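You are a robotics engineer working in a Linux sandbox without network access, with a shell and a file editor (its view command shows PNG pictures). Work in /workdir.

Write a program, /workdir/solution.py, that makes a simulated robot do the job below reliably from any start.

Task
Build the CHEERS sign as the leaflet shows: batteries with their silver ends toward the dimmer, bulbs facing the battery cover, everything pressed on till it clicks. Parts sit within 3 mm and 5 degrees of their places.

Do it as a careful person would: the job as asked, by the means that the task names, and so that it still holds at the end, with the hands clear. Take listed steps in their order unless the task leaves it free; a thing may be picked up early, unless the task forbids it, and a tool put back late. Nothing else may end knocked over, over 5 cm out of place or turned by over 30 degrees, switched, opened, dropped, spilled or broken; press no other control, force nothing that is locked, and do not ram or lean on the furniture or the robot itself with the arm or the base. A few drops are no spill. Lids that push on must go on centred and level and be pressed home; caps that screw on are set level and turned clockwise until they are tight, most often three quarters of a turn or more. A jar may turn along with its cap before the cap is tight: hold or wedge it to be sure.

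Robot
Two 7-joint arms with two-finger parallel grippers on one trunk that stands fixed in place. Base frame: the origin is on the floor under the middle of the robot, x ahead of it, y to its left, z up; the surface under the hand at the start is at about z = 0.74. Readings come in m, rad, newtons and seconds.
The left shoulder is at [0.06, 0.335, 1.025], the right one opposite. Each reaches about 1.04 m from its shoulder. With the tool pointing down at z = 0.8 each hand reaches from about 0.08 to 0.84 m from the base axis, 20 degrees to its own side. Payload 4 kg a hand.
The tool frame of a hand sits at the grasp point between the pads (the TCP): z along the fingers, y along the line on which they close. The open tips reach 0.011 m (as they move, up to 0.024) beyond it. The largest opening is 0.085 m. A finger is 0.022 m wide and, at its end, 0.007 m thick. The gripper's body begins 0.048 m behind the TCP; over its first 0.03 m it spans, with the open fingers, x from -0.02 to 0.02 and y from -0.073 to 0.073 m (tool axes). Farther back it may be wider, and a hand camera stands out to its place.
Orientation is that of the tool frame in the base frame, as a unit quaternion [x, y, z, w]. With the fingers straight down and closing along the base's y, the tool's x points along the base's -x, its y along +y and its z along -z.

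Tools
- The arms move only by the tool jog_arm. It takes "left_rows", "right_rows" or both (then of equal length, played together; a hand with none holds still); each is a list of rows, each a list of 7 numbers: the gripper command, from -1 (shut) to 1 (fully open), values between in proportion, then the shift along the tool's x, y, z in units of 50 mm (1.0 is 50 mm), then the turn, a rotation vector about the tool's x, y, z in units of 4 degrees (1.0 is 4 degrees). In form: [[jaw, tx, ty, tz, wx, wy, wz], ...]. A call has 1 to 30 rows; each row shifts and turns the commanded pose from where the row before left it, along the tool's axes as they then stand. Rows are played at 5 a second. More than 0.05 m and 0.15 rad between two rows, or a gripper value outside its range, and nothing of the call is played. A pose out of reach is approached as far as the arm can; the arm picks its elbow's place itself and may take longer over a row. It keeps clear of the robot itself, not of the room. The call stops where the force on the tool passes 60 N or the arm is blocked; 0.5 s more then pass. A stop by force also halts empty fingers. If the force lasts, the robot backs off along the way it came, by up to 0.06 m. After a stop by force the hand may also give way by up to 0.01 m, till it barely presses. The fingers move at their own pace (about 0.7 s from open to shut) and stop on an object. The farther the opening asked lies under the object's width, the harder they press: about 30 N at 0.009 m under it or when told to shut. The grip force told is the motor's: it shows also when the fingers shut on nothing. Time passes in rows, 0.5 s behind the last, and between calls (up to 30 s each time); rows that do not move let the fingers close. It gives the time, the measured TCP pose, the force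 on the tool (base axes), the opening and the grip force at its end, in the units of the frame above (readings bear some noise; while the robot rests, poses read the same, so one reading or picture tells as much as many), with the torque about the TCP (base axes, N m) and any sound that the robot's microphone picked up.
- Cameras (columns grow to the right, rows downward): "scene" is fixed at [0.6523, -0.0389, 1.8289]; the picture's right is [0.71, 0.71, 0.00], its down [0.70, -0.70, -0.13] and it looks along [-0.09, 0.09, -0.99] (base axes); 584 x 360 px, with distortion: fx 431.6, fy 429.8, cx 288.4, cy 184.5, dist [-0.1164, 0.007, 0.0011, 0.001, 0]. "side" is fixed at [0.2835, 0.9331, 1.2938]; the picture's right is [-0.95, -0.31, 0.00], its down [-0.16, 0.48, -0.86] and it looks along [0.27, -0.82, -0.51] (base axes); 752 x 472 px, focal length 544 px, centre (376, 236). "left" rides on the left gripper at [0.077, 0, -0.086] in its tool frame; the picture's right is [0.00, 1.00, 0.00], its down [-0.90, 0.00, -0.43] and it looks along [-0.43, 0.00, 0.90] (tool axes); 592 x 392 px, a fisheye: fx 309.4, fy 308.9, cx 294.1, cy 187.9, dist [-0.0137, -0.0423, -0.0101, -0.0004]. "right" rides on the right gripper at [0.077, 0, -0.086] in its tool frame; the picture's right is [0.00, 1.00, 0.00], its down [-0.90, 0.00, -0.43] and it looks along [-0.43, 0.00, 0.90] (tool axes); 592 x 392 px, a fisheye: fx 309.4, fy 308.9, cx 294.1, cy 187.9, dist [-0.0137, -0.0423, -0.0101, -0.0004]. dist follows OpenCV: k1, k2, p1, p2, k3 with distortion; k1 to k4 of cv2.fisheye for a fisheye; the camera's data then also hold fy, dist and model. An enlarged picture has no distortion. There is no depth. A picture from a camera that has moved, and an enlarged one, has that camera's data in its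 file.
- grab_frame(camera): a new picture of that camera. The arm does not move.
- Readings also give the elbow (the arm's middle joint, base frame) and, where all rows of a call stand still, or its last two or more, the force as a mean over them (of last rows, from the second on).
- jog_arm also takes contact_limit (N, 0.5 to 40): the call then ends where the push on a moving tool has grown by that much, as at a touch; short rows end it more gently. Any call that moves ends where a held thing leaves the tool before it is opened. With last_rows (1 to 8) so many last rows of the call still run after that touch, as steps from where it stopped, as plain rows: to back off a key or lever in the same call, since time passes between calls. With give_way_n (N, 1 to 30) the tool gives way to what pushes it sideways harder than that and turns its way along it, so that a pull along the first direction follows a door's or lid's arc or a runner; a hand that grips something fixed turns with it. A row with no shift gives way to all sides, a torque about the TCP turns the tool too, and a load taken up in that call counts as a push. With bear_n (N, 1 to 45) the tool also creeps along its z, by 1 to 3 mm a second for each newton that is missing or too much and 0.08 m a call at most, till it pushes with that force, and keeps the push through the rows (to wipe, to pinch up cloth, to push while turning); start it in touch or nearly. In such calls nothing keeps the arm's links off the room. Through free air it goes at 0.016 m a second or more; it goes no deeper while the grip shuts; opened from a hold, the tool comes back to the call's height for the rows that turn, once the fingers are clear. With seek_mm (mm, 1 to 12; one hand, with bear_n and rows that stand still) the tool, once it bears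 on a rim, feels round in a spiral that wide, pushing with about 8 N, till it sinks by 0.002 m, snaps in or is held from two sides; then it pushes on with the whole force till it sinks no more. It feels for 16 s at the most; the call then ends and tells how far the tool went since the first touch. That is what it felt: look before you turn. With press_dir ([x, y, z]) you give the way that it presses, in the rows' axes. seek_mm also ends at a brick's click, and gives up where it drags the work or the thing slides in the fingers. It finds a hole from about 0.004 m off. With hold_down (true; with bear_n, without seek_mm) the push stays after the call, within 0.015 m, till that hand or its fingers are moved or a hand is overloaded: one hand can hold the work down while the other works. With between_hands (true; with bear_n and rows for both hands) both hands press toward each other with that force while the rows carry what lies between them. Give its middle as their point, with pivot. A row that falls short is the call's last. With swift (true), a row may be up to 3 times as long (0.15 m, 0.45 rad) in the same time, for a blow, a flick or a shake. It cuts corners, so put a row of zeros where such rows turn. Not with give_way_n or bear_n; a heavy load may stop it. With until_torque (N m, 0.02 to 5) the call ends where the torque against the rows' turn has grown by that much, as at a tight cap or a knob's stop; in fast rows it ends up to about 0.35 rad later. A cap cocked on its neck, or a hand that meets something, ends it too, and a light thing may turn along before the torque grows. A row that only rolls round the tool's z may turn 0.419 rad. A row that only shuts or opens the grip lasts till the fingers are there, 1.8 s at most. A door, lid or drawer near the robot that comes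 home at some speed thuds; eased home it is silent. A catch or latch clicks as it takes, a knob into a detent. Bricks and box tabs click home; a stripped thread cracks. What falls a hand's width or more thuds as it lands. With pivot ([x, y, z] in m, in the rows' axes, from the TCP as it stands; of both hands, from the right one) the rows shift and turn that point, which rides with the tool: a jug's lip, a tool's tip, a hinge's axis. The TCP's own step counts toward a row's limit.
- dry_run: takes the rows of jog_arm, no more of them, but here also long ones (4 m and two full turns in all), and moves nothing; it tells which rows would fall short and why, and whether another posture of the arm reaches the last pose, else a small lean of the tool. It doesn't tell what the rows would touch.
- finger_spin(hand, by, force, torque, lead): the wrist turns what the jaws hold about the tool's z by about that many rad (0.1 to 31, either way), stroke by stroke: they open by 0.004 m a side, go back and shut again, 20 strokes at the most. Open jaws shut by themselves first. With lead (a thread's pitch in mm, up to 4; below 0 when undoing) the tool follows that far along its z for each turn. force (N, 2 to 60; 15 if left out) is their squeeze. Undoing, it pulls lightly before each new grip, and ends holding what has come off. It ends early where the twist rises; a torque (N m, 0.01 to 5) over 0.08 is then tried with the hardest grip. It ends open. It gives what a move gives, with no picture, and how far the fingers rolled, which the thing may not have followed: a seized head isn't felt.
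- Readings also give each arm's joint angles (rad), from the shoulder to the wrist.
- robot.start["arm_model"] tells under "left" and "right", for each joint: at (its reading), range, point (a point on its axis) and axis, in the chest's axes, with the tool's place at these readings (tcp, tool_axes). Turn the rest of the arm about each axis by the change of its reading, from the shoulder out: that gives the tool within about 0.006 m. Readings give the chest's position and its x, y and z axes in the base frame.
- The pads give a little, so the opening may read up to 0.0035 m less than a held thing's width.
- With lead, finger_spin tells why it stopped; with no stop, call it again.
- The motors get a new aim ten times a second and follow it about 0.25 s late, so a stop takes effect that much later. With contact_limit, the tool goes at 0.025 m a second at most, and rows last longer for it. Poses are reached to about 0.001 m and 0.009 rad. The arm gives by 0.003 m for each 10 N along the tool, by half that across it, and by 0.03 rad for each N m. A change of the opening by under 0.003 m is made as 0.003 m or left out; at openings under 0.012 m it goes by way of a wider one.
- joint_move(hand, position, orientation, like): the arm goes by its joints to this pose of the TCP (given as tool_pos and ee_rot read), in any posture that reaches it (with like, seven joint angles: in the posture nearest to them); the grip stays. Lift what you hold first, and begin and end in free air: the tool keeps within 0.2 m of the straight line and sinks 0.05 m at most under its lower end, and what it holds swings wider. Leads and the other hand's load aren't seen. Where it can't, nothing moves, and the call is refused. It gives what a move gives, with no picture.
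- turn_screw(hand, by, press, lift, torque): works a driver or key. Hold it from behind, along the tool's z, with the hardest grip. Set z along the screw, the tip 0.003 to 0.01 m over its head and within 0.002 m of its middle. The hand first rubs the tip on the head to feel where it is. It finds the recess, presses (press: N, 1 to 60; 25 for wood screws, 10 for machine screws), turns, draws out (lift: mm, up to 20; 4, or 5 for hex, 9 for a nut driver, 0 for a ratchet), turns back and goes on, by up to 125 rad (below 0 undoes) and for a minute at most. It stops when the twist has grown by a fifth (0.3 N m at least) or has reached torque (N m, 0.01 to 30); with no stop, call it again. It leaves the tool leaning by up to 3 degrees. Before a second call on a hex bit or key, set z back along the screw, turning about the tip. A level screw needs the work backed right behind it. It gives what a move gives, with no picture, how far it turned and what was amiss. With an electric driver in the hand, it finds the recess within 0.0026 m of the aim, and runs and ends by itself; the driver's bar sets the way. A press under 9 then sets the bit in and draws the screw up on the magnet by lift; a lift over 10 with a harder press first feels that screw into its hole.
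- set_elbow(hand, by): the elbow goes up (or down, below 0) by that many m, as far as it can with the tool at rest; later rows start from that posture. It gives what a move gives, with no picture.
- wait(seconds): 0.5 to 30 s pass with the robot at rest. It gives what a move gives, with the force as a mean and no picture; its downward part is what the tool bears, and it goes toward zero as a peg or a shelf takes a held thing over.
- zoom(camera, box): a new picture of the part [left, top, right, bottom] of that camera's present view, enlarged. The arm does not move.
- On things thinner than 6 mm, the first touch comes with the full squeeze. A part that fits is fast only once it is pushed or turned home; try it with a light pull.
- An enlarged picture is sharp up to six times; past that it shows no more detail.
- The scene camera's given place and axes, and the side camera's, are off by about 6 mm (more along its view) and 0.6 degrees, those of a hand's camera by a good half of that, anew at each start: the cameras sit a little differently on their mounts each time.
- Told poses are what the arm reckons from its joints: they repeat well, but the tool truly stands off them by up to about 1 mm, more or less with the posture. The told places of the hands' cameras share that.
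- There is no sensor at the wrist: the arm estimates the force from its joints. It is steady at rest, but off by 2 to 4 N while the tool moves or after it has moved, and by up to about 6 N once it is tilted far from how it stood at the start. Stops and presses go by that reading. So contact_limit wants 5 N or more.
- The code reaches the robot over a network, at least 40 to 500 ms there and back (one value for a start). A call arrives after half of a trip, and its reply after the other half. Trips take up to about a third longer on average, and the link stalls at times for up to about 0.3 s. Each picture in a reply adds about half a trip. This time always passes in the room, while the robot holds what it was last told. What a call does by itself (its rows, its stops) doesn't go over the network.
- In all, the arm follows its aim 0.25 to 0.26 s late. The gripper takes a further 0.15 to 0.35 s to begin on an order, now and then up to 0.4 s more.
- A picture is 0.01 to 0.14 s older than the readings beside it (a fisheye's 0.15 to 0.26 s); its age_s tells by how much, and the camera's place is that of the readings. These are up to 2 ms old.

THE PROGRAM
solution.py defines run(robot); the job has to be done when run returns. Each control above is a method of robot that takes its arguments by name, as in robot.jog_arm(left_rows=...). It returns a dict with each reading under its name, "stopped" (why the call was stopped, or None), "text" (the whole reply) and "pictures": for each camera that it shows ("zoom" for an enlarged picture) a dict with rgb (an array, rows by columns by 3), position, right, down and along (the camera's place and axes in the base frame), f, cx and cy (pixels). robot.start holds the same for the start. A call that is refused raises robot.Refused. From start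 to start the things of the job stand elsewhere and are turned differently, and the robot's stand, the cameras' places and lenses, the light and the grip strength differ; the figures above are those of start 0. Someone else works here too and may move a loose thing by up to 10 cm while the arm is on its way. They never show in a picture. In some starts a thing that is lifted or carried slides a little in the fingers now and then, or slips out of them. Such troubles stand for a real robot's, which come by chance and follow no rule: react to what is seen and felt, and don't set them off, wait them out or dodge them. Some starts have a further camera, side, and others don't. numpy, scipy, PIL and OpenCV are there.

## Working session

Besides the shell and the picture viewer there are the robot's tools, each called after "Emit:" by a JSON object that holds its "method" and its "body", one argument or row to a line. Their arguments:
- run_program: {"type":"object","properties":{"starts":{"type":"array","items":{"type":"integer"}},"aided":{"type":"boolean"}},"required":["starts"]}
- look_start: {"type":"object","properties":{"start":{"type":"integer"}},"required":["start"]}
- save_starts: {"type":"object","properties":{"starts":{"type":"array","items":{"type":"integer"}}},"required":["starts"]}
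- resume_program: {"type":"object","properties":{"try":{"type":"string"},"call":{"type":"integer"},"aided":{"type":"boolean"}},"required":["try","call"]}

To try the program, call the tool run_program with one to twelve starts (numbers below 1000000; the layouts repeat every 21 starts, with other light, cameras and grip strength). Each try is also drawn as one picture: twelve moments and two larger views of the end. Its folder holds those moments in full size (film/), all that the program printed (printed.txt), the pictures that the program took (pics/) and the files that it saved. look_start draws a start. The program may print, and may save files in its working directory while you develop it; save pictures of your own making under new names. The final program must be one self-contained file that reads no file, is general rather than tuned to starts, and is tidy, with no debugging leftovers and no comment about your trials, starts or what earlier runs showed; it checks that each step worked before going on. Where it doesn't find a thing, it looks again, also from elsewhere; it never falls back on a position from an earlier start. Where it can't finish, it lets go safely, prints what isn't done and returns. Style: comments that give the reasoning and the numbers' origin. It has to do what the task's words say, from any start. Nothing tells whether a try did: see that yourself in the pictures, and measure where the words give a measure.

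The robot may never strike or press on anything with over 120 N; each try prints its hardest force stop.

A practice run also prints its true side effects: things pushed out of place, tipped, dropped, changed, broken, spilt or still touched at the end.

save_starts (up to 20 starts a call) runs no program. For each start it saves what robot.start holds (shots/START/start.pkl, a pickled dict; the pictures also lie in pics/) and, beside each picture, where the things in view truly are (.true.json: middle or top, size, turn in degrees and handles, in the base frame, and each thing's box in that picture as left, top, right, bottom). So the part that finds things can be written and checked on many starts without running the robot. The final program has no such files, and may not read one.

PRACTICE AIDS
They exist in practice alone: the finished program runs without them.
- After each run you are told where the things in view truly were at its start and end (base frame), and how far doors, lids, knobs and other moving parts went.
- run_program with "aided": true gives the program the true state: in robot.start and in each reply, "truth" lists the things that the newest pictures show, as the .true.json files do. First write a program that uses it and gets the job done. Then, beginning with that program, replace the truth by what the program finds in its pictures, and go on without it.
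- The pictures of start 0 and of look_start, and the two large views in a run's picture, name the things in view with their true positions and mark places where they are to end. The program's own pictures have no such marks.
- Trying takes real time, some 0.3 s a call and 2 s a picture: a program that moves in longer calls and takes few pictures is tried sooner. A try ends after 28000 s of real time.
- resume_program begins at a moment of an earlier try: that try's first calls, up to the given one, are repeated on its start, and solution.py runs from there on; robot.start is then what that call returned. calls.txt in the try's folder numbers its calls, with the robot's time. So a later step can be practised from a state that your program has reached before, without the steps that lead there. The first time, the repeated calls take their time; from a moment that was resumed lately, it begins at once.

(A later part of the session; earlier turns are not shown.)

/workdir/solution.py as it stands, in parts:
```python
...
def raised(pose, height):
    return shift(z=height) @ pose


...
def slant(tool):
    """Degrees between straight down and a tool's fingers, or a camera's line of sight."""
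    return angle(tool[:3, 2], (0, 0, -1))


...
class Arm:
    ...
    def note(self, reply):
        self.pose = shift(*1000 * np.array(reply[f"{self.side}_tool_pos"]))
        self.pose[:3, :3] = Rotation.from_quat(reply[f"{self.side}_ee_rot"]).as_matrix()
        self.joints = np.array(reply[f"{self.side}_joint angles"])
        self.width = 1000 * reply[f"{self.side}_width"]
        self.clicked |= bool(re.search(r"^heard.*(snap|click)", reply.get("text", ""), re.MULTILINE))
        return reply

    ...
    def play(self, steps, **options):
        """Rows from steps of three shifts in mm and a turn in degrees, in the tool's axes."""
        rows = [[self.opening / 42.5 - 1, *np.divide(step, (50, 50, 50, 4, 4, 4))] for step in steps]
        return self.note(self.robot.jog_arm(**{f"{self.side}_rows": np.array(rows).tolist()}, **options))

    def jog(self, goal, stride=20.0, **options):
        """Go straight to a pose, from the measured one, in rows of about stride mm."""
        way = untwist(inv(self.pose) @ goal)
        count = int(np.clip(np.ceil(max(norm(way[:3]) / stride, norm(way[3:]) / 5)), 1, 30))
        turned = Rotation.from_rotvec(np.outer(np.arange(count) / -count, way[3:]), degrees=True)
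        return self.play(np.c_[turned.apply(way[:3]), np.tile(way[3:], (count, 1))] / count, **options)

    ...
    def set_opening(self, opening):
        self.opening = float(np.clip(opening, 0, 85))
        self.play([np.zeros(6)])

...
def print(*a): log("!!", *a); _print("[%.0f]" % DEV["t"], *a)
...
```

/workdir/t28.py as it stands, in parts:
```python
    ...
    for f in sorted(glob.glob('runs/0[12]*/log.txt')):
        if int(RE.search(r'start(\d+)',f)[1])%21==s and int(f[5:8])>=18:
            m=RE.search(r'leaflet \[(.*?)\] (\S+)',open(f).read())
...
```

Emit:
{"method": "run_program", "body": {
  "starts": [47,50,53,55,74,95,63,78,79,64,75,76]
}}

```text
start 47: the program ran to its end; ended at 1441 s after 728 calls; force stops 0; side effects: none; picture: runs/022_start47/film.png
truly, at the start (base frame, m): battery middle [0.756, 0.255, 0.747], turned -1.0 degrees; battery middle [0.75, 0.18, 0.754], turned 4.0 degrees; battery middle [0.752, 0.342, 0.747], turned -23.0 degrees; battery cover middle [0.824, 0.102, 0.751], turned -89.0 degrees; dimmer knob middle [0.813, 0.332, 0.749], turned -68.0 degrees; shamrock middle [0.704, -0.217, 0.751], turned 0.0 degrees; c letter middle [0.708, -0.31, 0.751], turned 100.0 degrees; h letter middle [0.83, 0.404, 0.751], turned 91.0 degrees; e letter middle [0.496, 0.166, 0.751], turned 1.0 degrees; e letter middle [0.49, 0.053, 0.751], turned 71.0 degrees; r letter middle [0.624, 0.399, 0.751], turned -105.0 degrees; s letter middle [0.759, 0.512, 0.751], turned 42.0 degrees; shamrock middle [0.462, -0.263, 0.751], turned 26.0 degrees; sign base middle [0.655, 0.1, 0.762], turned -90.0 degrees; cell rest middle [0.74, 0.07, 0.743], turned -93.0 degrees
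truly, at the end (base frame, m): battery middle [0.632, 0.143, 0.777], turned -90.0 degrees; battery middle [0.632, 0.201, 0.777], turned -90.0 degrees; battery middle [0.632, 0.085, 0.777], turned -90.0 degrees; battery cover middle [0.631, 0.143, 0.778], turned 90.0 degrees; dimmer knob middle [0.631, -0.03, 0.775], turned -110.0 degrees; shamrock middle [0.682, 0.289, 0.802], turned -90.0 degrees; c letter middle [0.682, 0.235, 0.804], turned -90.0 degrees; h letter middle [0.682, 0.181, 0.804], turned -90.0 degrees; e letter middle [0.682, 0.127, 0.804], turned -90.0 degrees; e letter middle [0.682, 0.073, 0.804], turned -90.0 degrees; r letter middle [0.682, 0.019, 0.804], turned -90.0 degrees; s letter middle [0.682, -0.035, 0.804], turned -90.0 degrees; shamrock middle [0.682, -0.089, 0.802], turned -90.0 degrees
[1067] Setback: the fingers did not close on the R as they should
[1074] Setback: the R is not where it was
[1441] END pictures 97

start 50: the program ran to its end; ended at 1586 s after 790 calls; force stops 0; side effects: none; picture: runs/022_start50/film.png
truly, at the start (base frame, m): battery middle [0.426, 0.234, 0.747], turned -179.0 degrees; battery middle [0.685, 0.288, 0.754], turned -153.0 degrees; battery middle [0.448, 0.093, 0.747], turned 73.0 degrees; battery cover middle [0.762, 0.291, 0.751], turned -103.0 degrees; dimmer knob middle [0.402, 0.272, 0.749], turned -165.0 degrees; shamrock middle [0.753, 0.034, 0.751], turned 114.0 degrees; c letter middle [0.565, -0.062, 0.751], turned -151.0 degrees; h letter middle [0.504, 0.572, 0.751], turned 86.0 degrees; e letter middle [0.664, 0.584, 0.751], turned -69.0 degrees; e letter middle [0.67, -0.231, 0.751], turned 62.0 degrees; r letter middle [0.68, 0.435, 0.751], turned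 -104.0 degrees; s letter middle [0.726, 0.684, 0.751], turned 96.0 degrees; shamrock middle [0.715, -0.081, 0.751], turned -41.0 degrees; sign base middle [0.555, 0.25, 0.762], turned -90.0 degrees; cell rest middle [0.678, 0.181, 0.743], turned -91.0 degrees
truly, at the end (base frame, m): battery middle [0.528, 0.235, 0.777], turned -91.0 degrees; battery middle [0.53, 0.351, 0.777], turned -91.0 degrees; battery middle [0.529, 0.293, 0.777], turned -91.0 degrees; battery cover middle [0.529, 0.293, 0.778], turned -91.0 degrees; dimmer knob middle [0.526, 0.12, 0.775], turned -154.0 degrees; shamrock middle [0.576, 0.06, 0.802], turned -91.0 degrees; c letter middle [0.581, 0.384, 0.804], turned -91.0 degrees; h letter middle [0.58, 0.33, 0.804], turned -91.0 degrees; e letter middle [0.58, 0.276, 0.804], turned -91.0 degrees; e letter middle [0.579, 0.222, 0.804], turned -91.0 degrees; r letter middle [0.578, 0.168, 0.804], turned -91.0 degrees; s letter middle [0.577, 0.114, 0.804], turned -91.0 degrees; shamrock middle [0.582, 0.438, 0.802], turned -91.0 degrees; sign base middle [0.552, 0.25, 0.762], turned -91.0 degrees
[1422] Setback: the shamrock has slipped out of the fingers
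[1586] END pictures 117

start 53: the program ran to its end; ended at 1322 s after 659 calls; force stops 0; side effects: none; picture: runs/022_start53/film.png
truly, at the start (base frame, m): battery middle [0.34, 0.388, 0.747], turned 15.0 degrees; battery middle [0.712, -0.067, 0.747], turned -127.0 degrees; battery middle [0.419, 0.304, 0.747], turned -176.0 degrees; battery cover middle [0.724, 0.28, 0.751], turned -86.0 degrees; dimmer knob middle [0.325, 0.007, 0.749], turned 103.0 degrees; shamrock middle [0.499, -0.15, 0.751], turned 7.0 degrees; c letter middle [0.638, -0.228, 0.751], turned 160.0 degrees; h letter middle [0.604, 0.614, 0.751], turned -24.0 degrees; e letter middle [0.496, 0.585, 0.751], turned -5.0 degrees; e letter middle [0.594, -0.017, 0.751], turned -118.0 degrees; r letter middle [0.708, 0.431, 0.751], turned -6.0 degrees; s letter middle [0.462, 0.453, 0.751], turned -38.0 degrees; shamrock middle [0.844, -0.012, 0.751], turned -103.0 degrees; sign base middle [0.555, 0.25, 0.762], turned -90.0 degrees; cell rest middle [0.665, 0.25, 0.743], turned -90.0 degrees
truly, at the end (base frame, m): battery middle [0.532, 0.293, 0.777], turned -90.0 degrees; battery middle [0.532, 0.235, 0.777], turned -90.0 degrees; battery middle [0.531, 0.351, 0.777], turned -90.0 degrees; battery cover middle [0.531, 0.293, 0.778], turned -90.0 degrees; dimmer knob middle [0.531, 0.12, 0.775], turned 149.0 degrees; shamrock middle [0.582, 0.439, 0.802], turned -90.0 degrees; c letter middle [0.582, 0.385, 0.804], turned -90.0 degrees; h letter middle [0.582, 0.331, 0.804], turned -90.0 degrees; e letter middle [0.582, 0.277, 0.804], turned -90.0 degrees; e letter middle [0.582, 0.223, 0.804], turned -90.0 degrees; r letter middle [0.582, 0.169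, 0.804], turned -90.0 degrees; s letter middle [0.582, 0.115, 0.804], turned -90.0 degrees; shamrock middle [0.582, 0.061, 0.802], turned -90.0 degrees; sign base middle [0.555, 0.25, 0.762], turned -90.0 degrees; cell rest middle [0.665, 0.25, 0.743], turned -90.0 degrees
[1322] END pictures 90

start 55: the program ran to its end; ended at 1868 s after 796 calls; force stops 0; side effects: none; picture: runs/022_start55/film.png
truly, at the start (base frame, m): battery middle [0.692, -0.013, 0.747], turned -76.0 degrees; battery middle [0.746, -0.021, 0.747], turned -119.0 degrees; battery middle [0.789, 0.15, 0.747], turned -134.0 degrees; battery cover middle [0.709, 0.135, 0.751], turned -88.0 degrees; dimmer knob middle [0.665, -0.11, 0.749], turned 80.0 degrees; shamrock middle [0.526, -0.215, 0.751], turned 80.0 degrees; c letter middle [0.378, -0.196, 0.751], turned -17.0 degrees; h letter middle [0.532, 0.547, 0.751], turned -64.0 degrees; e letter middle [0.671, 0.437, 0.751], turned 148.0 degrees; e letter middle [0.43, 0.074, 0.751], turned -153.0 degrees; r letter middle [0.436, 0.311, 0.751], turned 104.0 degrees; s letter middle [0.642, 0.626, 0.751], turned -31.0 degrees; shamrock middle [0.513, -0.106, 0.751], turned -61.0 degrees; sign base middle [0.555, 0.2, 0.762], turned -90.0 degrees; cell rest middle [0.665, 0.2, 0.743], turned -90.0 degrees
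truly, at the end (base frame, m): battery middle [0.53, 0.3, 0.777], turned -90.0 degrees; battery middle [0.529, 0.184, 0.777], turned -90.0 degrees; battery middle [0.529, 0.242, 0.777], turned -91.0 degrees; battery cover middle [0.529, 0.242, 0.778], turned -91.0 degrees; dimmer knob middle [0.527, 0.07, 0.776], turned 111.0 degrees; shamrock middle [0.578, 0.01, 0.802], turned -90.0 degrees; c letter middle [0.581, 0.334, 0.804], turned -90.0 degrees; h letter middle [0.581, 0.28, 0.804], turned -90.0 degrees; e letter middle [0.579, 0.172, 0.804], turned -91.0 degrees; e letter middle [0.58, 0.226, 0.804], turned -91.0 degrees; r letter middle [0.579, 0.118, 0.804], turned -91.0 degrees; s letter middle [0.578, 0.064, 0.804], turned -90.0 degrees; shamrock middle [0.582, 0.388, 0.802], turned -91.0 degrees; sign base middle [0.553, 0.199, 0.762], turned -91.0 degrees; cell rest middle [0.665, 0.2, 0.743], turned -90.0 degrees
[197] Setback: the fingers did not close on the battery as they should
[214] Setback: the battery is not where it was
[1146] Setback: the E has slid too far in the fingers
[1536] Setback: the R has slid too far in the fingers
[1868] END pictures 105

start 74: the program ran to its end; ended at 1421 s after 672 calls; force stops 0; side effects: none; picture: runs/022_start74/film.png
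truly, at the start (base frame, m): battery middle [0.34, 0.388, 0.747], turned 15.0 degrees; battery middle [0.712, -0.067, 0.747], turned -127.0 degrees; battery middle [0.419, 0.304, 0.747], turned -176.0 degrees; battery cover middle [0.724, 0.28, 0.751], turned -86.0 degrees; dimmer knob middle [0.325, 0.007, 0.749], turned 103.0 degrees; shamrock middle [0.499, -0.15, 0.751], turned 7.0 degrees; c letter middle [0.638, -0.228, 0.751], turned 160.0 degrees; h letter middle [0.604, 0.614, 0.751], turned -24.0 degrees; e letter middle [0.496, 0.585, 0.751], turned -5.0 degrees; e letter middle [0.594, -0.017, 0.751], turned -118.0 degrees; r letter middle [0.708, 0.431, 0.751], turned -6.0 degrees; s letter middle [0.462, 0.453, 0.751], turned -38.0 degrees; shamrock middle [0.844, -0.012, 0.751], turned -103.0 degrees; sign base middle [0.555, 0.25, 0.762], turned -90.0 degrees; cell rest middle [0.665, 0.25, 0.743], turned -90.0 degrees; leaflet middle [0.9, 0.265, 0.873], turned -81.0 degrees
truly, at the end (base frame, m): battery middle [0.531, 0.293, 0.777], turned -90.0 degrees; battery middle [0.531, 0.235, 0.777], turned -90.0 degrees; battery middle [0.531, 0.351, 0.777], turned -90.0 degrees; battery cover middle [0.531, 0.293, 0.778], turned -90.0 degrees; dimmer knob middle [0.531, 0.12, 0.775], turned 112.0 degrees; shamrock middle [0.582, 0.439, 0.802], turned -90.0 degrees; c letter middle [0.582, 0.385, 0.804], turned -90.0 degrees; h letter middle [0.582, 0.331, 0.804], turned -90.0 degrees; e letter middle [0.582, 0.223, 0.804], turned -90.0 degrees; e letter middle [0.582, 0.277, 0.804], turned -89.0 degrees; r letter middle [0.582, 0.169, 0.804], turned -90.0 degrees; s letter middle [0.582, 0.115, 0.804], turned -90.0 degrees; shamrock middle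 [0.582, 0.061, 0.802], turned -90.0 degrees; sign base middle [0.555, 0.25, 0.762], turned -90.0 degrees; cell rest middle [0.665, 0.25, 0.743], turned -90.0 degrees
[273] Setback: the battery is not where it was
[513] Setback: the shamrock has slid too far in the fingers
[1421] END pictures 92

start 95: the program ran to its end; ended at 1443 s after 741 calls; force stops 0; side effects: none; picture: runs/022_start95/film.png
truly, at the start (base frame, m): battery middle [0.34, 0.388, 0.747], turned 15.0 degrees; battery middle [0.712, -0.067, 0.747], turned -127.0 degrees; battery middle [0.419, 0.304, 0.747], turned -176.0 degrees; battery cover middle [0.724, 0.28, 0.751], turned -86.0 degrees; dimmer knob middle [0.325, 0.007, 0.749], turned 103.0 degrees; shamrock middle [0.499, -0.15, 0.751], turned 7.0 degrees; c letter middle [0.638, -0.228, 0.751], turned 160.0 degrees; h letter middle [0.604, 0.614, 0.751], turned -24.0 degrees; e letter middle [0.496, 0.585, 0.751], turned -5.0 degrees; e letter middle [0.594, -0.017, 0.751], turned -118.0 degrees; r letter middle [0.708, 0.431, 0.751], turned -6.0 degrees; s letter middle [0.462, 0.453, 0.751], turned -38.0 degrees; shamrock middle [0.844, -0.012, 0.751], turned -103.0 degrees; sign base middle [0.555, 0.25, 0.762], turned -90.0 degrees; cell rest middle [0.665, 0.25, 0.743], turned -90.0 degrees
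truly, at the end (base frame, m): battery middle [0.531, 0.293, 0.777], turned -90.0 degrees; battery middle [0.532, 0.235, 0.777], turned -90.0 degrees; battery middle [0.531, 0.351, 0.777], turned -90.0 degrees; battery cover middle [0.531, 0.293, 0.778], turned -90.0 degrees; dimmer knob middle [0.531, 0.12, 0.775], turned 144.0 degrees; shamrock middle [0.582, 0.439, 0.802], turned -89.0 degrees; c letter middle [0.582, 0.385, 0.804], turned -91.0 degrees; h letter middle [0.582, 0.331, 0.804], turned -89.0 degrees; e letter middle [0.582, 0.223, 0.804], turned -90.0 degrees; e letter middle [0.582, 0.277, 0.804], turned -89.0 degrees; r letter middle [0.582, 0.169, 0.804], turned -90.0 degrees; s letter middle [0.582, 0.115, 0.804], turned -90.0 degrees; shamrock middle [0.582, 0.061, 0.802], turned -90.0 degrees; sign base middle [0.555, 0.25, 0.762], turned -90.0 degrees; cell rest middle [0.665, 0.25, 0.743], turned -90.0 degrees
[216] Setback: the battery has slipped out of the fingers
[974] Setback: the R has slipped out of the fingers
[1199] Setback: the S has slipped out of the fingers
[1369] Setback: the shamrock has slipped out of the fingers
[1443] END pictures 99

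start 63: the program ran to its end; ended at 1589 s after 750 calls; force stops 0; side effects: none; picture: runs/022_start63/film.png
truly, at the start (base frame, m): battery middle [0.633, 0.06, 0.747], turned -111.0 degrees; battery middle [0.577, 0.435, 0.747], turned 123.0 degrees; battery middle [0.438, 0.148, 0.747], turned -66.0 degrees; battery cover middle [0.729, 0.032, 0.751], turned 100.0 degrees; dimmer knob middle [0.463, 0.076, 0.749], turned 169.0 degrees; shamrock middle [0.475, -0.129, 0.751], turned -91.0 degrees; c letter middle [0.428, -0.022, 0.751], turned 163.0 degrees; h letter middle [0.661, 0.315, 0.751], turned -93.0 degrees; e letter middle [0.721, 0.402, 0.751], turned 33.0 degrees; e letter middle [0.58, -0.291, 0.751], turned -113.0 degrees; r letter middle [0.596, 0.516, 0.751], turned 72.0 degrees; s letter middle [0.423, 0.298, 0.751], turned -56.0 degrees; shamrock middle [0.345, -0.157, 0.751], turned 93.0 degrees; sign base middle [0.555, 0.15, 0.762], turned -90.0 degrees; cell rest middle [0.665, 0.15, 0.743], turned -90.0 degrees; leaflet middle [0.921, 0.21, 0.873], turned -93.0 degrees
truly, at the end (base frame, m): battery middle [0.532, 0.135, 0.777], turned -90.0 degrees; battery middle [0.531, 0.193, 0.777], turned -90.0 degrees; battery middle [0.531, 0.251, 0.777], turned -90.0 degrees; battery cover middle [0.531, 0.193, 0.778], turned 90.0 degrees; dimmer knob middle [0.531, 0.02, 0.775], turned 157.0 degrees; shamrock middle [0.582, 0.339, 0.802], turned -91.0 degrees; c letter middle [0.582, 0.285, 0.804], turned -90.0 degrees; h letter middle [0.582, 0.231, 0.804], turned -91.0 degrees; e letter middle [0.582, 0.123, 0.804], turned -90.0 degrees; e letter middle [0.582, 0.177, 0.804], turned -90.0 degrees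; r letter middle [0.582, 0.069, 0.804], turned -90.0 degrees; s letter middle [0.582, 0.015, 0.804], turned -90.0 degrees; shamrock middle [0.583, -0.039, 0.802], turned -90.0 degrees; sign base middle [0.555, 0.15, 0.762], turned -90.0 degrees
[328] Setback: the battery lies otherwise than was thought
[652] Setback: the C is not where it was
[1589] END pictures 108

start 78: the program ran to its end; ended at 1443 s after 720 calls; force stops 0; side effects: none; picture: runs/022_start78/film.png
truly, at the start (base frame, m): battery middle [0.756, 0.336, 0.747], turned 125.0 degrees; battery middle [0.75, 0.236, 0.747], turned 71.0 degrees; battery middle [0.453, 0.003, 0.747], turned 64.0 degrees; battery cover middle [0.745, 0.098, 0.751], turned -66.0 degrees; dimmer knob middle [0.757, -0.147, 0.749], turned 180.0 degrees; shamrock middle [0.363, -0.231, 0.751], turned -38.0 degrees; c letter middle [0.586, -0.196, 0.751], turned -70.0 degrees; h letter middle [0.462, 0.394, 0.751], turned -92.0 degrees; e letter middle [0.487, 0.482, 0.751], turned 81.0 degrees; e letter middle [0.469, -0.389, 0.751], turned -2.0 degrees; r letter middle [0.669, 0.329, 0.751], turned 151.0 degrees; s letter middle [0.638, 0.465, 0.751], turned 100.0 degrees; shamrock middle [0.436, -0.089, 0.751], turned 111.0 degrees; sign base middle [0.555, 0.1, 0.762], turned -90.0 degrees; cell rest middle [0.665, 0.1, 0.743], turned -90.0 degrees
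truly, at the end (base frame, m): battery middle [0.532, 0.085, 0.777], turned -90.0 degrees; battery middle [0.532, 0.201, 0.777], turned -90.0 degrees; battery middle [0.532, 0.143, 0.777], turned -90.0 degrees; battery cover middle [0.531, 0.143, 0.778], turned -90.0 degrees; dimmer knob middle [0.531, -0.03, 0.775], turned -131.0 degrees; shamrock middle [0.582, -0.089, 0.802], turned -90.0 degrees; c letter middle [0.582, 0.235, 0.804], turned -90.0 degrees; h letter middle [0.582, 0.181, 0.804], turned -90.0 degrees; e letter middle [0.582, 0.127, 0.804], turned -89.0 degrees; e letter middle [0.582, 0.073, 0.804], turned -90.0 degrees; r letter middle [0.582, 0.019, 0.804], turned -90.0 degrees; s letter middle [0.582, -0.035, 0.804], turned -90.0 degrees; shamrock middle [0.582, 0.289, 0.802], turned -90.0 degrees; sign base middle [0.555, 0.1, 0.762], turned -90.0 degrees
[1443] END pictures 96

start 79: the program ran to its end; ended at 1484 s after 687 calls; force stops 0; side effects: none; picture: runs/022_start79/film.png
truly, at the start (base frame, m): battery middle [0.453, 0.115, 0.747], turned 106.0 degrees; battery middle [0.775, 0.452, 0.747], turned -60.0 degrees; battery middle [0.739, -0.038, 0.747], turned -119.0 degrees; battery cover middle [0.782, 0.199, 0.751], turned -94.0 degrees; dimmer knob middle [0.498, 0.145, 0.749], turned -129.0 degrees; shamrock middle [0.497, -0.104, 0.751], turned -88.0 degrees; c letter middle [0.399, -0.144, 0.751], turned 103.0 degrees; h letter middle [0.655, 0.441, 0.751], turned 87.0 degrees; e letter middle [0.491, 0.367, 0.751], turned 98.0 degrees; e letter middle [0.627, -0.18, 0.751], turned -20.0 degrees; r letter middle [0.564, 0.569, 0.751], turned 158.0 degrees; s letter middle [0.537, 0.408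, 0.751], turned 68.0 degrees; shamrock middle [0.745, -0.173, 0.751], turned -37.0 degrees; sign base middle [0.605, 0.15, 0.762], turned -90.0 degrees; cell rest middle [0.715, 0.15, 0.743], turned -90.0 degrees
truly, at the end (base frame, m): battery middle [0.582, 0.251, 0.777], turned -90.0 degrees; battery middle [0.582, 0.135, 0.777], turned -90.0 degrees; battery middle [0.582, 0.193, 0.777], turned -90.0 degrees; battery cover middle [0.581, 0.193, 0.778], turned -90.0 degrees; dimmer knob middle [0.582, 0.02, 0.775], turned -169.0 degrees; shamrock middle [0.632, 0.339, 0.802], turned -90.0 degrees; c letter middle [0.632, 0.285, 0.804], turned -90.0 degrees; h letter middle [0.632, 0.231, 0.804], turned -90.0 degrees; e letter middle [0.633, 0.123, 0.804], turned -90.0 degrees; e letter middle [0.632, 0.177, 0.804], turned -90.0 degrees; r letter middle [0.633, 0.069, 0.804], turned -90.0 degrees; s letter middle [0.633, 0.015, 0.804], turned -90.0 degrees; shamrock middle [0.633, -0.039, 0.802], turned -91.0 degrees; sign base middle [0.605, 0.15, 0.762], turned -90.0 degrees
[760] Setback: the base did not look as expected, and has been located anew
[1484] END pictures 94

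start 64: the program ran to its end; ended at 1400 s after 679 calls; force stops 0; side effects: none; picture: runs/022_start64/film.png
truly, at the start (base frame, m): battery middle [0.74, 0.235, 0.747], turned 94.0 degrees; battery middle [0.775, -0.142, 0.747], turned -82.0 degrees; battery middle [0.786, 0.355, 0.747], turned 135.0 degrees; battery cover middle [0.778, 0.092, 0.751], turned -76.0 degrees; dimmer knob middle [0.443, 0.051, 0.749], turned 35.0 degrees; shamrock middle [0.762, -0.047, 0.751], turned 102.0 degrees; c letter middle [0.671, -0.148, 0.751], turned -178.0 degrees; h letter middle [0.492, 0.553, 0.751], turned -47.0 degrees; e letter middle [0.732, 0.463, 0.751], turned 12.0 degrees; e letter middle [0.477, -0.262, 0.751], turned 4.0 degrees; r letter middle [0.672, 0.353, 0.751], turned 154.0 degrees; s letter middle [0.525, 0.42, 0.751], turned -164.0 degrees; shamrock middle [0.426, -0.379, 0.751], turned 109.0 degrees; sign base middle [0.555, 0.1, 0.762], turned -90.0 degrees; cell rest middle [0.665, 0.1, 0.743], turned -90.0 degrees
truly, at the end (base frame, m): battery middle [0.531, 0.201, 0.777], turned -90.0 degrees; battery middle [0.532, 0.085, 0.777], turned -90.0 degrees; battery middle [0.531, 0.143, 0.777], turned -90.0 degrees; battery cover middle [0.531, 0.143, 0.778], turned -90.0 degrees; dimmer knob middle [0.531, -0.03, 0.775], turned 12.0 degrees; shamrock middle [0.583, -0.089, 0.802], turned -90.0 degrees; c letter middle [0.582, 0.235, 0.804], turned -90.0 degrees; h letter middle [0.582, 0.181, 0.804], turned -90.0 degrees; e letter middle [0.582, 0.127, 0.804], turned -90.0 degrees; e letter middle [0.582, 0.073, 0.804], turned -90.0 degrees; r letter middle [0.582, 0.019, 0.804], turned -90.0 degrees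; s letter middle [0.582, -0.035, 0.804], turned -90.0 degrees; shamrock middle [0.582, 0.289, 0.802], turned -89.0 degrees; sign base middle [0.555, 0.1, 0.762], turned -90.0 degrees
[653] Setback: the fingers met something on their way to the H
[659] Setback: the H is not where it was
[1400] END pictures 94

start 75: the program ran to its end; ended at 1783 s after 769 calls; force stops 0; side effects: none; picture: runs/022_start75/film.png
truly, at the start (base frame, m): battery middle [0.573, 0.397, 0.747], turned 9.0 degrees; battery middle [0.656, -0.18, 0.747], turned 33.0 degrees; battery middle [0.477, 0.143, 0.747], turned 113.0 degrees; battery cover middle [0.768, 0.166, 0.751], turned -86.0 degrees; dimmer knob middle [0.697, -0.243, 0.749], turned -80.0 degrees; shamrock middle [0.533, -0.287, 0.751], turned -174.0 degrees; c letter middle [0.798, -0.315, 0.751], turned 168.0 degrees; h letter middle [0.643, 0.552, 0.751], turned 87.0 degrees; e letter middle [0.487, 0.513, 0.751], turned -84.0 degrees; e letter middle [0.745, -0.131, 0.751], turned 101.0 degrees; r letter middle [0.723, 0.391, 0.751], turned -16.0 degrees; s letter middle [0.479, 0.382, 0.751], turned 56.0 degrees; shamrock middle [0.429, 0.043, 0.751], turned 102.0 degrees; sign base middle [0.605, 0.1, 0.762], turned -90.0 degrees; cell rest middle [0.715, 0.1, 0.743], turned -90.0 degrees
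truly, at the end (base frame, m): battery middle [0.581, 0.143, 0.777], turned -90.0 degrees; battery middle [0.581, 0.085, 0.777], turned -90.0 degrees; battery middle [0.581, 0.201, 0.777], turned -90.0 degrees; battery cover middle [0.581, 0.143, 0.778], turned -90.0 degrees; dimmer knob middle [0.581, -0.03, 0.775], turned -66.0 degrees; shamrock middle [0.632, -0.089, 0.802], turned -90.0 degrees; c letter middle [0.632, 0.235, 0.804], turned -90.0 degrees; h letter middle [0.632, 0.181, 0.804], turned -90.0 degrees; e letter middle [0.632, 0.127, 0.804], turned -90.0 degrees; e letter middle [0.632, 0.073, 0.804], turned -90.0 degrees; r letter middle [0.632, 0.019, 0.804], turned -90.0 degrees; s letter middle [0.632, -0.035, 0.804], turned -90.0 degrees; shamrock middle [0.632, 0.289, 0.802], turned -90.0 degrees; sign base middle [0.605, 0.1, 0.762], turned -90.0 degrees
[672] Setback: the C has slipped out of the fingers
[841] Setback: the H has slipped out of the fingers
[1212] Setback: the E has slipped out of the fingers
[1432] Setback: the R met something above the table
[1783] END pictures 102

start 76: the program ran to its end; ended at 1554 s after 775 calls; force stops 0; side effects: none; picture: runs/022_start76/film.png
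truly, at the start (base frame, m): battery middle [0.692, -0.013, 0.747], turned -76.0 degrees; battery middle [0.746, -0.021, 0.747], turned -119.0 degrees; battery middle [0.789, 0.15, 0.747], turned -134.0 degrees; battery cover middle [0.709, 0.135, 0.751], turned -88.0 degrees; dimmer knob middle [0.665, -0.11, 0.749], turned 80.0 degrees; shamrock middle [0.526, -0.215, 0.751], turned 80.0 degrees; c letter middle [0.378, -0.196, 0.751], turned -17.0 degrees; h letter middle [0.532, 0.547, 0.751], turned -64.0 degrees; e letter middle [0.671, 0.437, 0.751], turned 148.0 degrees; e letter middle [0.43, 0.074, 0.751], turned -153.0 degrees; r letter middle [0.436, 0.311, 0.751], turned 104.0 degrees; s letter middle [0.642, 0.626, 0.751], turned -31.0 degrees; shamrock middle [0.513, -0.106, 0.751], turned -61.0 degrees; sign base middle [0.555, 0.2, 0.762], turned -90.0 degrees; cell rest middle [0.665, 0.2, 0.743], turned -90.0 degrees
truly, at the end (base frame, m): battery middle [0.531, 0.243, 0.777], turned -90.0 degrees; battery middle [0.532, 0.185, 0.777], turned -90.0 degrees; battery middle [0.531, 0.301, 0.777], turned -90.0 degrees; battery cover middle [0.531, 0.243, 0.778], turned -90.0 degrees; dimmer knob middle [0.531, 0.07, 0.775], turned 83.0 degrees; shamrock middle [0.582, 0.011, 0.802], turned -90.0 degrees; c letter middle [0.582, 0.335, 0.804], turned -90.0 degrees; h letter middle [0.582, 0.281, 0.804], turned -90.0 degrees; e letter middle [0.582, 0.173, 0.804], turned -90.0 degrees; e letter middle [0.582, 0.227, 0.804], turned -90.0 degrees; r letter middle [0.582, 0.119, 0.804], turned -90.0 degrees; s letter middle [0.582, 0.065, 0.804], turned -90.0 degrees; shamrock middle [0.582, 0.389, 0.802], turned -90.0 degrees; sign base middle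 [0.555, 0.2, 0.762], turned -90.0 degrees; cell rest middle [0.665, 0.2, 0.743], turned -90.0 degrees
[179] Setback: the battery has slid too far in the fingers
[465] Setback: the fingers did not close on the knob as they should
[472] Setback: the knob is not where it was
[698] Setback: the C has slipped out of the fingers
[940] Setback: the E has slipped out of the fingers
[1554] END pictures 103
```

```bash
cd /workdir && export OMP_NUM_THREADS=1 && sed -i 's/int(f\[5:8\])>=18/int(f[5:8])>=22/' t28.py && python t28.py | grep '\] \[' | sed 's/base.*rel/rel/' | cut -c1-190; python lg.py 022_start50 short | cut -c1-150; python lg.py 022_start55 short | cut -c1-150 | tail -32;  python lg.py 022_start79 700 800 | cut -c1-150
```

```text
0 rel [270.  65.] yaw -93 [] [2.  3.1 0.7]
1 rel [290.   7.] yaw -91 ['battery 48 [-247.  -63.]', 'cover 28 [ 16. -67.]', 'shamrock 45 [155. -81.]'] [4.4 6.4 0.9]
5 rel [227. -13.] yaw -93 ['cover 37 [-12. -59.]'] [-2.2  3.5  0.7]
8 rel [267. -21.] yaw -90 ['cover 24 [-62. -60.]', 'shamrock 35 [195. -69.]'] [-4.8  4.5  0.4]
11 rel [250.  -1.] yaw -81 ['R 38 [-195.  -68.]', 'shamrock 30 [264.  -2.]'] [-4.5  3.3  0.1] [-1.6  7.2  0.4] [-3.4  5.4  0.3]
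12 rel [268.  26.] yaw -82 [] [ 0.9  1.7 -0.4]
13 rel [291.   2.] yaw -92 ['battery 33 [ 54. -55.]'] [1.9 4.6 0.4] [-6.6  4.6  1.8]
15 rel [279. 110.] yaw -96 ['cover 17 [121. -76.]'] [2.1 2.1 1. ]
16 rel [248. 126.] yaw -99 ['cover 35 [ 87. -58.]'] [ 2.4  1.  -0. ]
== runs/022_start50
[ 113.3] v13 + new rest [680.2 181.4 743. ] yaw 90.5 std 0.95 0.69
[ 131.5] v16 * moved battery [686.3 289.4 753. ] yaw -153.2  [-0.4 -0.3 6. ]
[ 140.4] v17 + new C [566.2 -62.1 750.6] yaw -151.9 down 1.00 0.95
[ 140.4] v17 + new shamrock [716.2 -81.1 750.7] yaw -41.0 down 1.00 0.97
[ 147.1] SEARCH E 2
[ 236.2] v36 * moved rest [677.5 179.3 743. ] yaw 89.4 std [-2.7 -2.3 0. ]
[ 247.8] v37 + new E [ 670.2 -231.2 750.6] yaw 61.8 down 1.00 0.91
[ 247.8] search -> True
[ 353.2] TAKE left battery [425.9 233.8 747. ] yaw -178.9  pinch 2 slant 0 lean 0 open 28
[ 396.9] v48 * moved battery [406.9 206.7 747. ] yaw 180.0  [ 1.3 -2.9 0. ]
[ 519.8] lower h 8.0 False err [-0.2 0.5] [ 0.4 0.1 -0. ]
[ 528.9] ~ jog_arm {'bear_n': 25, 'seek_mm': 3} the left tool went since the first touch: [-0.0056, 0.0006, -0.0013] / heard: snap / stopped in row 10
[ 528.9] press 25 {'seek_mm': 3} True [-5.5 1.2 0. ]
[ 531.5] press 25 {} True [-5.4 0.5 -2.9]
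[1084.9] v89 * moved rest [680.4 181.5 743. ] yaw 89.2 std [2.9 2.2 0. ]
[1304.7] v102 base True [ 0. 0. 0. 0. 0. -0.] 0.10 0.23
[1317.8] ~ refused joint_move it found no way there; nothing moved
[1420.5] ~ jog_arm {} stopped in row 4 (left hand): the held thing left the tool; the commanded pose is now the measured one
[1422.3] !! Setback: the shamrock has slipped out of the fingers
[1422.3] SEARCH shamrock 2
[1427.4] v109 + new shamrock [753.4 33.8 750.7] yaw 114.3 down 1.00 0.97
[1427.4] search -> True
[1492.2] ~ refused joint_move it found no way there; nothing moved
[1505.1] v113 grip [ 1.9 0.1 20.6] d [1.1 0.1 1.9] [ 0. -0.1 -0.1] 0.82 0.90 w 46.7
[1585.5] !! END pictures 117
== runs/022_start55
[ 131.7] v14 + new H [532.5 546.1 750.6] yaw -63.5 down 1.00 0.76
[ 159.2] v17 + new C [ 378.2 -196.2 750.6] yaw -17.1 down 1.00 0.92
[ 159.2] v17 + new shamrock [ 528.5 -216.8 750.7] yaw 79.5 down 1.00 0.86
[ 159.2] v17 + new shamrock [ 513.7 -106.4 750.7] yaw -60.4 down 1.00 0.99
[ 159.2] v17 + new knob [ 664.5 -109.7 748.6] yaw -6.4 std 1.00 0.94
[ 197.3] !! Setback: the fingers did not close on the battery as they should
[ 213.8] v20 - lost battery [691.7 -11.5 747. ] yaw -75.6 
[ 213.8] v20 + new battery [643.9 32.8 747. ] yaw 166.4  1.00 0.96
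[ 213.8] !! Setback: the battery is not where it was
[ 328.9] v27 * moved battery [403. 198.8 747. ] yaw -59.8  [-3.2 -1.8 0. ]
[ 473.5] lower h 3.7 False err [0.1 1.6] [-0.1 -0.1 0.2]
[ 514.6] v38 grip [ 0.8 0.1 22.1] d [0.2 0.1 2.8] [-0. 0. -0.4] 0.83 1.00 w 30.7
[ 588.0] press 25 {} False [ 0.5 0.2 -2.8]
[ 602.9] ~ jog_arm {'bear_n': 25, 'seek_mm': 4} the right tool went since the first touch: [-0.0036, -0.001, -0.0009] / heard: snap / stopped in row 1
[ 602.9] press 25 {'seek_mm': 4} True [-3.4 -1.1 -2.7]
[ 605.8] ~ jog_arm {'bear_n': 30} heard: pop
[ 605.8] press 30 {} True [-3.4 -1.1 -2.8]
[ 642.8] ~ refused joint_move it found no way there; nothing moved
[ 949.3] ~ refused joint_move it found no way there; nothing moved
[1097.5] v67 * moved R [436.5 312.4 750.6] yaw 104.6 down [1. 2.9 0. ]
[1145.8] v69 grip [-0.5 0.1 27.7] d [-0.4 0.1 13.5] [-0.2 -0. -0. ] 0.39 0.92 w 17.5 UNTRUSTED
[1145.8] !! Setback: the E has slid too far in the fingers
[1201.3] v72 grip [ 1.7 0.2 22.8] d [1.9 0.2 8.6] [ 0.1 0. -0.1] 0.46 0.94 w 17.5
[1216.5] lower h 11.3 False err [-0.5 -0.6] [-0.2 0.2 0. ]
[1220.9] ~ jog_arm {'bear_n': 25, 'seek_mm': 3} the left tool went since the first touch: [0.0006, 0.0, -0.0101] / heard: snap / stopped in row 10 (le
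[1220.9] press 25 {'seek_mm': 3} True [ 0.2 -0.4 1. ]
[1243.0] v75 base True [ 0. -0. 0. 0. 0. -0.] 0.10 0.40
[1535.6] v88 grip [-3.3 -0.3 32.8] d [-3.3 -0.3 18.5] [ 0.4 0. -0. ] 0.38 0.91 w 17.5 UNTRUSTED
[1535.6] !! Setback: the R has slid too far in the fingers
[1868.0] !! END pictures 105
== runs/022_start79
[ 703.6] v53 * moved H [428. 306. 750.6] yaw -149.4 down [ 1.5 -2.9 0. ]
[ 717.4] PUT H [456.5 268.8 778. ] yaw 180.0 std
[ 741.6] TAKE left H [456.5 268.8 778. ] yaw 180.0 std pinch 0 slant 0 lean 0 open 32
[ 756.0] v55 base False [ 0. 0. 0. 0. 0. -0.] 0.12 0.54
[ 759.7] !! Setback: the base did not look as expected, and has been located anew
[ 759.7] TAKE left H [456.5 268.8 778. ] yaw 180.0 std pinch 0 slant 16 lean 0 open 32
```

```bash
cd /workdir && grep -ho "heard: [a-z, ]*" runs/*/log.txt | sort | uniq -c; grep -l "pop" runs/*/log.txt; python lg.py 022_start55 540 625 all | cut -c1-250; grep -n -i "heard" -A0 runs/022_start55/calls.txt | head -3; sed -n 1,3p runs/022_start55/calls.txt; awk '$0~/ (58[0-9]|59[0-9]|60[0-9]|61[0-2])\./' runs/022_start55/calls.txt | cut -c1-160; python lg.py 022_start50 505 540 all | cut -c1-250
```

```text
      1 heard: pop
    828 heard: snap
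     44 heard: snap 
      3 heard: thud
     12 heard: thud 
runs/022_start55/log.txt
== runs/022_start55
[ 564.1] lower h 0.2 False err [-0.1 0. ] [-0.1 0. -0.3]
[ 568.0] FIT knob
[ 579.2] lower h 0.4 False err [ 0.2 -0. ] [-0.2 0.1 0.1]
[ 585.1] lower h 0.4 False err [-0.1 0.1] [ 0.1 -0.5 0. ]
[ 588.0] press 25 {} False [ 0.5 0.2 -2.8]
[ 594.6] lower h 1.1 False err [ 0.4 -0.2] [-0.2 -0.1 0.1]
[ 602.9] ~ jog_arm {'bear_n': 25, 'seek_mm': 4} the right tool went since the first touch: [-0.0036, -0.001, -0.0009] / heard: snap / stopped in row 10 (right hand): it s
[ 602.9] press 25 {'seek_mm': 4} True [-3.4 -1.1 -2.7]
[ 605.8] ~ jog_arm {'bear_n': 30} heard: pop
[ 605.8] press 30 {} True [-3.4 -1.1 -2.8]
[ 613.1] v45 base True [ 1. -2.5 0. 0. 0. -0.5] 0.41 0.99
[ 613.1] confirmed knob after 1
[ 613.1] TAKE right shamrock [ 513.5 -106.7 750.7] yaw -60.7 down pinch 1 slant 33 lean 0 open 61
1 8.3 s joint_move
2 16.4 s joint_move
3 17.8 s wait
244 580.6 s wait
245 581.1 s zoom
246 582.6 s jog_arm
247 585.1 s jog_arm
248 588.0 s jog_arm
249 590.0 s jog_arm
250 591.4 s wait
251 591.8 s zoom
252 593.3 s jog_arm
253 594.6 s jog_arm
254 602.9 s jog_arm
255 605.8 s jog_arm
256 607.8 s jog_arm
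257 609.9 s jog_arm
258 611.7 s jog_arm
== runs/022_start50
[ 505.1] FIT knob
[ 515.2] lower h 0.7 False err [-0.3 0.3] [-0.1 -0.3 -0.1]
[ 519.8] ~ jog_arm {'contact_limit': 6} stopped in row 8 (left hand): touch
[ 519.8] lower h 8.0 False err [-0.2 0.5] [ 0.4 0.1 -0. ]
[ 528.9] ~ jog_arm {'bear_n': 25, 'seek_mm': 3} the left tool went since the first touch: [-0.0056, 0.0006, -0.0013] / heard: snap / stopped in row 10 (left hand): it san
[ 528.9] press 25 {'seek_mm': 3} True [-5.5 1.2 0. ]
[ 531.5] press 25 {} True [-5.4 0.5 -2.9]
[ 537.7] v59 base True [ 0.1 -3.5 0. 0. 0. -0.8] 0.44 0.98
[ 537.7] confirmed knob after 1
[ 537.7] TAKE right shamrock [715.6 -80.7 750.7] yaw -41.1 down pinch 1 slant 33 lean 0 open 61
```

```bash
cd /workdir && cp solution.py sol_022.py && cat src/p[1-5]_*.py > solution.py && cat >> solution.py <<'EOF'

def run(robot):
    np.set_printoptions(precision=1, suppress=True)
    robot.start["pictures"] = robot.grab_frame(camera="right")["pictures"]
    arm = Arm(robot, "right"); arm.opening = 0; p0 = arm.pose
    def show(name, r):
        print(name, (arm.pose - p0)[:3, 3], "w %.1f" % arm.width, r["right_wrist_force"], r["right_finger_force"], [l[:150] for l in r["text"].split("\n") if l.startswith(("heard", "stopped"))])
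    print("slant", slant(p0), p0[:3, 3])
    for f in (10, 15, 20, 25):
        show("press %d" % f, arm.play(np.zeros((10, 6)), bear_n=f, press_dir=(-arm.pose[2, :3]).tolist()))
    robot.zoom(camera="right", box=[234, 170, 354, 290])
    arm.set_opening(36); show("up", arm.jog(raised(p0, 30), 10)); robot.wait(seconds=.5)
    robot.zoom(camera="right", box=[234, 150, 354, 270])
    arm.set_opening(0)
    show("touch", arm.jog(raised(p0, 5), 2.5, contact_limit=6))
    for f in (10, 15, 20, 25, 30):
        show("top %d" % f, arm.play(np.zeros((10, 6)), bear_n=f, press_dir=(-arm.pose[2, :3]).tolist()))
    show("up", arm.jog(raised(p0, 60), 10))
EOF
```

```text
(no output)
```

Emit:
{"method": "resume_program", "body": {
  "try": "022_start55",
  "call": 247
}}

```text
start 55: the program ran to its end; ended at 624 s after 18 calls; force stops 0; side effects: none; picture: runs/023_start55/film.png
truly, at the start (base frame, m): battery middle [0.692, -0.013, 0.747], turned -76.0 degrees; battery middle [0.746, -0.021, 0.747], turned -119.0 degrees; battery middle [0.789, 0.15, 0.747], turned -134.0 degrees; battery cover middle [0.709, 0.135, 0.751], turned -88.0 degrees; dimmer knob middle [0.665, -0.11, 0.749], turned 80.0 degrees; shamrock middle [0.526, -0.215, 0.751], turned 80.0 degrees; c letter middle [0.378, -0.196, 0.751], turned -17.0 degrees; h letter middle [0.532, 0.547, 0.751], turned -64.0 degrees; e letter middle [0.671, 0.437, 0.751], turned 148.0 degrees; e letter middle [0.43, 0.074, 0.751], turned -153.0 degrees; r letter middle [0.436, 0.311, 0.751], turned 104.0 degrees; s letter middle [0.642, 0.626, 0.751], turned -31.0 degrees; shamrock middle [0.513, -0.106, 0.751], turned -61.0 degrees; sign base middle [0.555, 0.2, 0.762], turned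 -90.0 degrees; cell rest middle [0.665, 0.2, 0.743], turned -90.0 degrees
truly, at the end (base frame, m): battery middle [0.531, 0.301, 0.777], turned -90.0 degrees; battery middle [0.531, 0.185, 0.777], turned -89.0 degrees; battery middle [0.531, 0.243, 0.777], turned -90.0 degrees; battery cover middle [0.531, 0.243, 0.778], turned -90.0 degrees; dimmer knob middle [0.531, 0.07, 0.775], turned 110.0 degrees; shamrock middle [0.526, -0.215, 0.751], turned 80.0 degrees; c letter middle [0.378, -0.196, 0.751], turned -17.0 degrees; h letter middle [0.532, 0.547, 0.751], turned -64.0 degrees; e letter middle [0.671, 0.437, 0.751], turned 148.0 degrees; e letter middle [0.43, 0.074, 0.751], turned -153.0 degrees; r letter middle [0.436, 0.311, 0.751], turned 104.0 degrees; s letter middle [0.642, 0.626, 0.751], turned -31.0 degrees; shamrock middle [0.513, -0.106, 0.751], turned -61.0 degrees; sign base middle [0.555, 0.2, 0.762], turned -90.0 degrees; cell rest middle [0.665, 0.2, 0.743], turned -90.0 degrees; leaflet middle [0.942, 0.2, 0.873], turned -92.0 degrees
slant 0.4724701881160889 [531.1  70.7 793.5]
press 10 [ 0.2 -0.2 -1.7] w 22.8 [-1.5, -2.2, 9.7] 30.9 []
press 15 [ 0.2 -0.2 -1.8] w 22.8 [-2.9, -3.6, 14.2] 30.9 []
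press 20 [ 0.2 -0.6 -2.8] w 22.8 [-3.2, -5.4, 19.7] 30.5 ['heard: snap']
press 25 [ 0.2 -0.5 -2.9] w 22.8 [-4.6, -6.6, 24.3] 30.0 []
up [-0.3  0.6 14.4] w 36.4 [-0.5, 0.8, -0.1] 0.0 []
touch [-0.3  0.7 14.7] w 0.0 [-0.1, 0.8, 0.0] 22.8 ["stopped in row 3 (right hand): the force on the tool changed by as much as was asked; the commanded pose now lies on the row's line, as far along as t"]
top 10 [-0.1  0.8 14.6] w 0.0 [-2.7, -2.0, 10.0] 20.8 []
top 15 [ 0.   0.7 14.5] w 0.0 [-4.8, -3.9, 16.3] 20.9 []
top 20 [ 0.1  0.6 14.5] w 0.0 [-6.1, -5.0, 20.5] 21.2 []
top 25 [ 0.2  0.7 14.5] w 0.0 [-7.5, -6.2, 25.0] 20.9 []
top 30 [ 0.4  0.9 14.5] w 0.0 [-8.1, -7.8, 30.6] 20.5 []
up [-0.8  0.1 39.5] w 0.0 [-0.7, 0.1, -1.4] 22.6 []
```

```bash
cd /workdir && cat src/p[1-5]_*.py > solution.py && cat >> solution.py <<'EOF'

def run(robot):
    np.set_printoptions(precision=1, suppress=True)
    robot.start["pictures"] = robot.grab_frame(camera="right")["pictures"]
    arm = Arm(robot, "right"); arm.opening = 0; p0 = arm.pose
    def show(name, r):
        arm.note(r)
        print(name, (arm.pose - p0)[:3, 3], "w %.1f" % arm.width, r["right_wrist_force"], [l[:250] for l in r["text"].split("\n") if not l.startswith(("left_", "right_", "chest", "time_s")) and l])
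    def press(f): return arm.play(np.zeros((10, 6)), bear_n=f, press_dir=(-arm.pose[2, :3]).tolist())
    show("press 25", press(25))
    show("wait", robot.wait(seconds=1))
    show("open", (arm.__setattr__("opening", 36), arm.play([np.zeros(6)]))[1])
    show("wait", robot.wait(seconds=1))
    show("up 30", arm.jog(raised(p0, 30), 10)); show("wait", robot.wait(seconds=1))
    show("up 30", arm.jog(raised(p0, 30), 10))
    arm.set_opening(0)
    show("touch", arm.jog(raised(p0, 5), 2.5, contact_limit=6))
    show("top 25", press(25))
    show("wait", robot.wait(seconds=1))
    show("up 60", arm.jog(raised(p0, 60), 10)); show("wait", robot.wait(seconds=1))
EOF
```

```text
(no output)
```

Emit:
{"method": "resume_program", "body": {
  "try": "022_start55",
  "call": 247
}}

```text
start 55: the program ran to its end; ended at 613 s after 14 calls; force stops 0; side effects: none; picture: runs/024_start55/film.png
truly, at the start (base frame, m): battery middle [0.692, -0.013, 0.747], turned -76.0 degrees; battery middle [0.746, -0.021, 0.747], turned -119.0 degrees; battery middle [0.789, 0.15, 0.747], turned -134.0 degrees; battery cover middle [0.709, 0.135, 0.751], turned -88.0 degrees; dimmer knob middle [0.665, -0.11, 0.749], turned 80.0 degrees; shamrock middle [0.526, -0.215, 0.751], turned 80.0 degrees; c letter middle [0.378, -0.196, 0.751], turned -17.0 degrees; h letter middle [0.532, 0.547, 0.751], turned -64.0 degrees; e letter middle [0.671, 0.437, 0.751], turned 148.0 degrees; e letter middle [0.43, 0.074, 0.751], turned -153.0 degrees; r letter middle [0.436, 0.311, 0.751], turned 104.0 degrees; s letter middle [0.642, 0.626, 0.751], turned -31.0 degrees; shamrock middle [0.513, -0.106, 0.751], turned -61.0 degrees; sign base middle [0.555, 0.2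, 0.762], turned -90.0 degrees; cell rest middle [0.665, 0.2, 0.743], turned -90.0 degrees
truly, at the end (base frame, m): battery cover middle [0.531, 0.243, 0.778], turned -90.0 degrees; dimmer knob middle [0.531, 0.07, 0.775], turned 110.0 degrees; shamrock middle [0.526, -0.215, 0.751], turned 80.0 degrees; c letter middle [0.378, -0.196, 0.751], turned -17.0 degrees; h letter middle [0.532, 0.547, 0.751], turned -64.0 degrees; e letter middle [0.671, 0.437, 0.751], turned 148.0 degrees; e letter middle [0.43, 0.074, 0.751], turned -153.0 degrees; r letter middle [0.436, 0.311, 0.751], turned 104.0 degrees; s letter middle [0.642, 0.626, 0.751], turned -31.0 degrees; shamrock middle [0.513, -0.106, 0.751], turned -61.0 degrees; sign base middle [0.555, 0.2, 0.762], turned -90.0 degrees; cell rest middle [0.665, 0.2, 0.743], turned -90.0 degrees; leaflet middle [0.942, 0.2, 0.873], turned -92.0 degrees
press 25 [ 0.6 -0.2 -3.1] w 22.8 [-5.3, -6.4, 24.6] ["right joints allow a turn about the tool's z of: [2.793, -4.363]"]
wait [ 0.7 -0.2 -3.1] w 22.8 [-5.2, -6.5, 24.5] []
open [ 0.5 -0.2 -2.2] w 36.4 [0.4, 0.1, 0.7] ["right joints allow a turn about the tool's z of: [2.793, -4.363]"]
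wait [ 0.5 -0.2 -2.1] w 36.4 [0.5, 0.2, 0.7] []
up 30 [-0.4  0.3 14.2] w 36.4 [1.6, 0.3, -1.4] ["right joints allow a turn about the tool's z of: [2.793, -4.363]"]
wait [-0.5  0.2 13.9] w 36.4 [1.5, 0.2, -1.3] []
up 30 [-0.2  0.3 30.6] w 36.4 [-0.4, 0.2, -0.3] ["right joints allow a turn about the tool's z of: [2.793, -4.189]"]
touch [ 0.5 -0.2 15.8] w 0.0 [0.1, -0.2, 1.0] ["right joints allow a turn about the tool's z of: [2.793, -4.363]", "stopped in row 9 (right hand): the force on the tool changed by as much as was asked; the commanded pose now lies on the row's line, as far along as the tool got"]
top 25 [ 0.4  0.3 14.3] w 0.0 [-6.6, -5.3, 24.1] ["right joints allow a turn about the tool's z of: [2.793, -4.363]", 'heard: snap']
wait [ 0.5  0.6 14.3] w 0.0 [-6.4, -4.9, 23.9] []
up 60 [-0.8 -1.5 43.4] w 0.0 [-0.3, 0.1, -0.5] ["right joints allow a turn about the tool's z of: [2.793, -4.189]"]
wait [-0.7 -1.4 43. ] w 0.0 [-0.4, 0.1, -0.6] []
```

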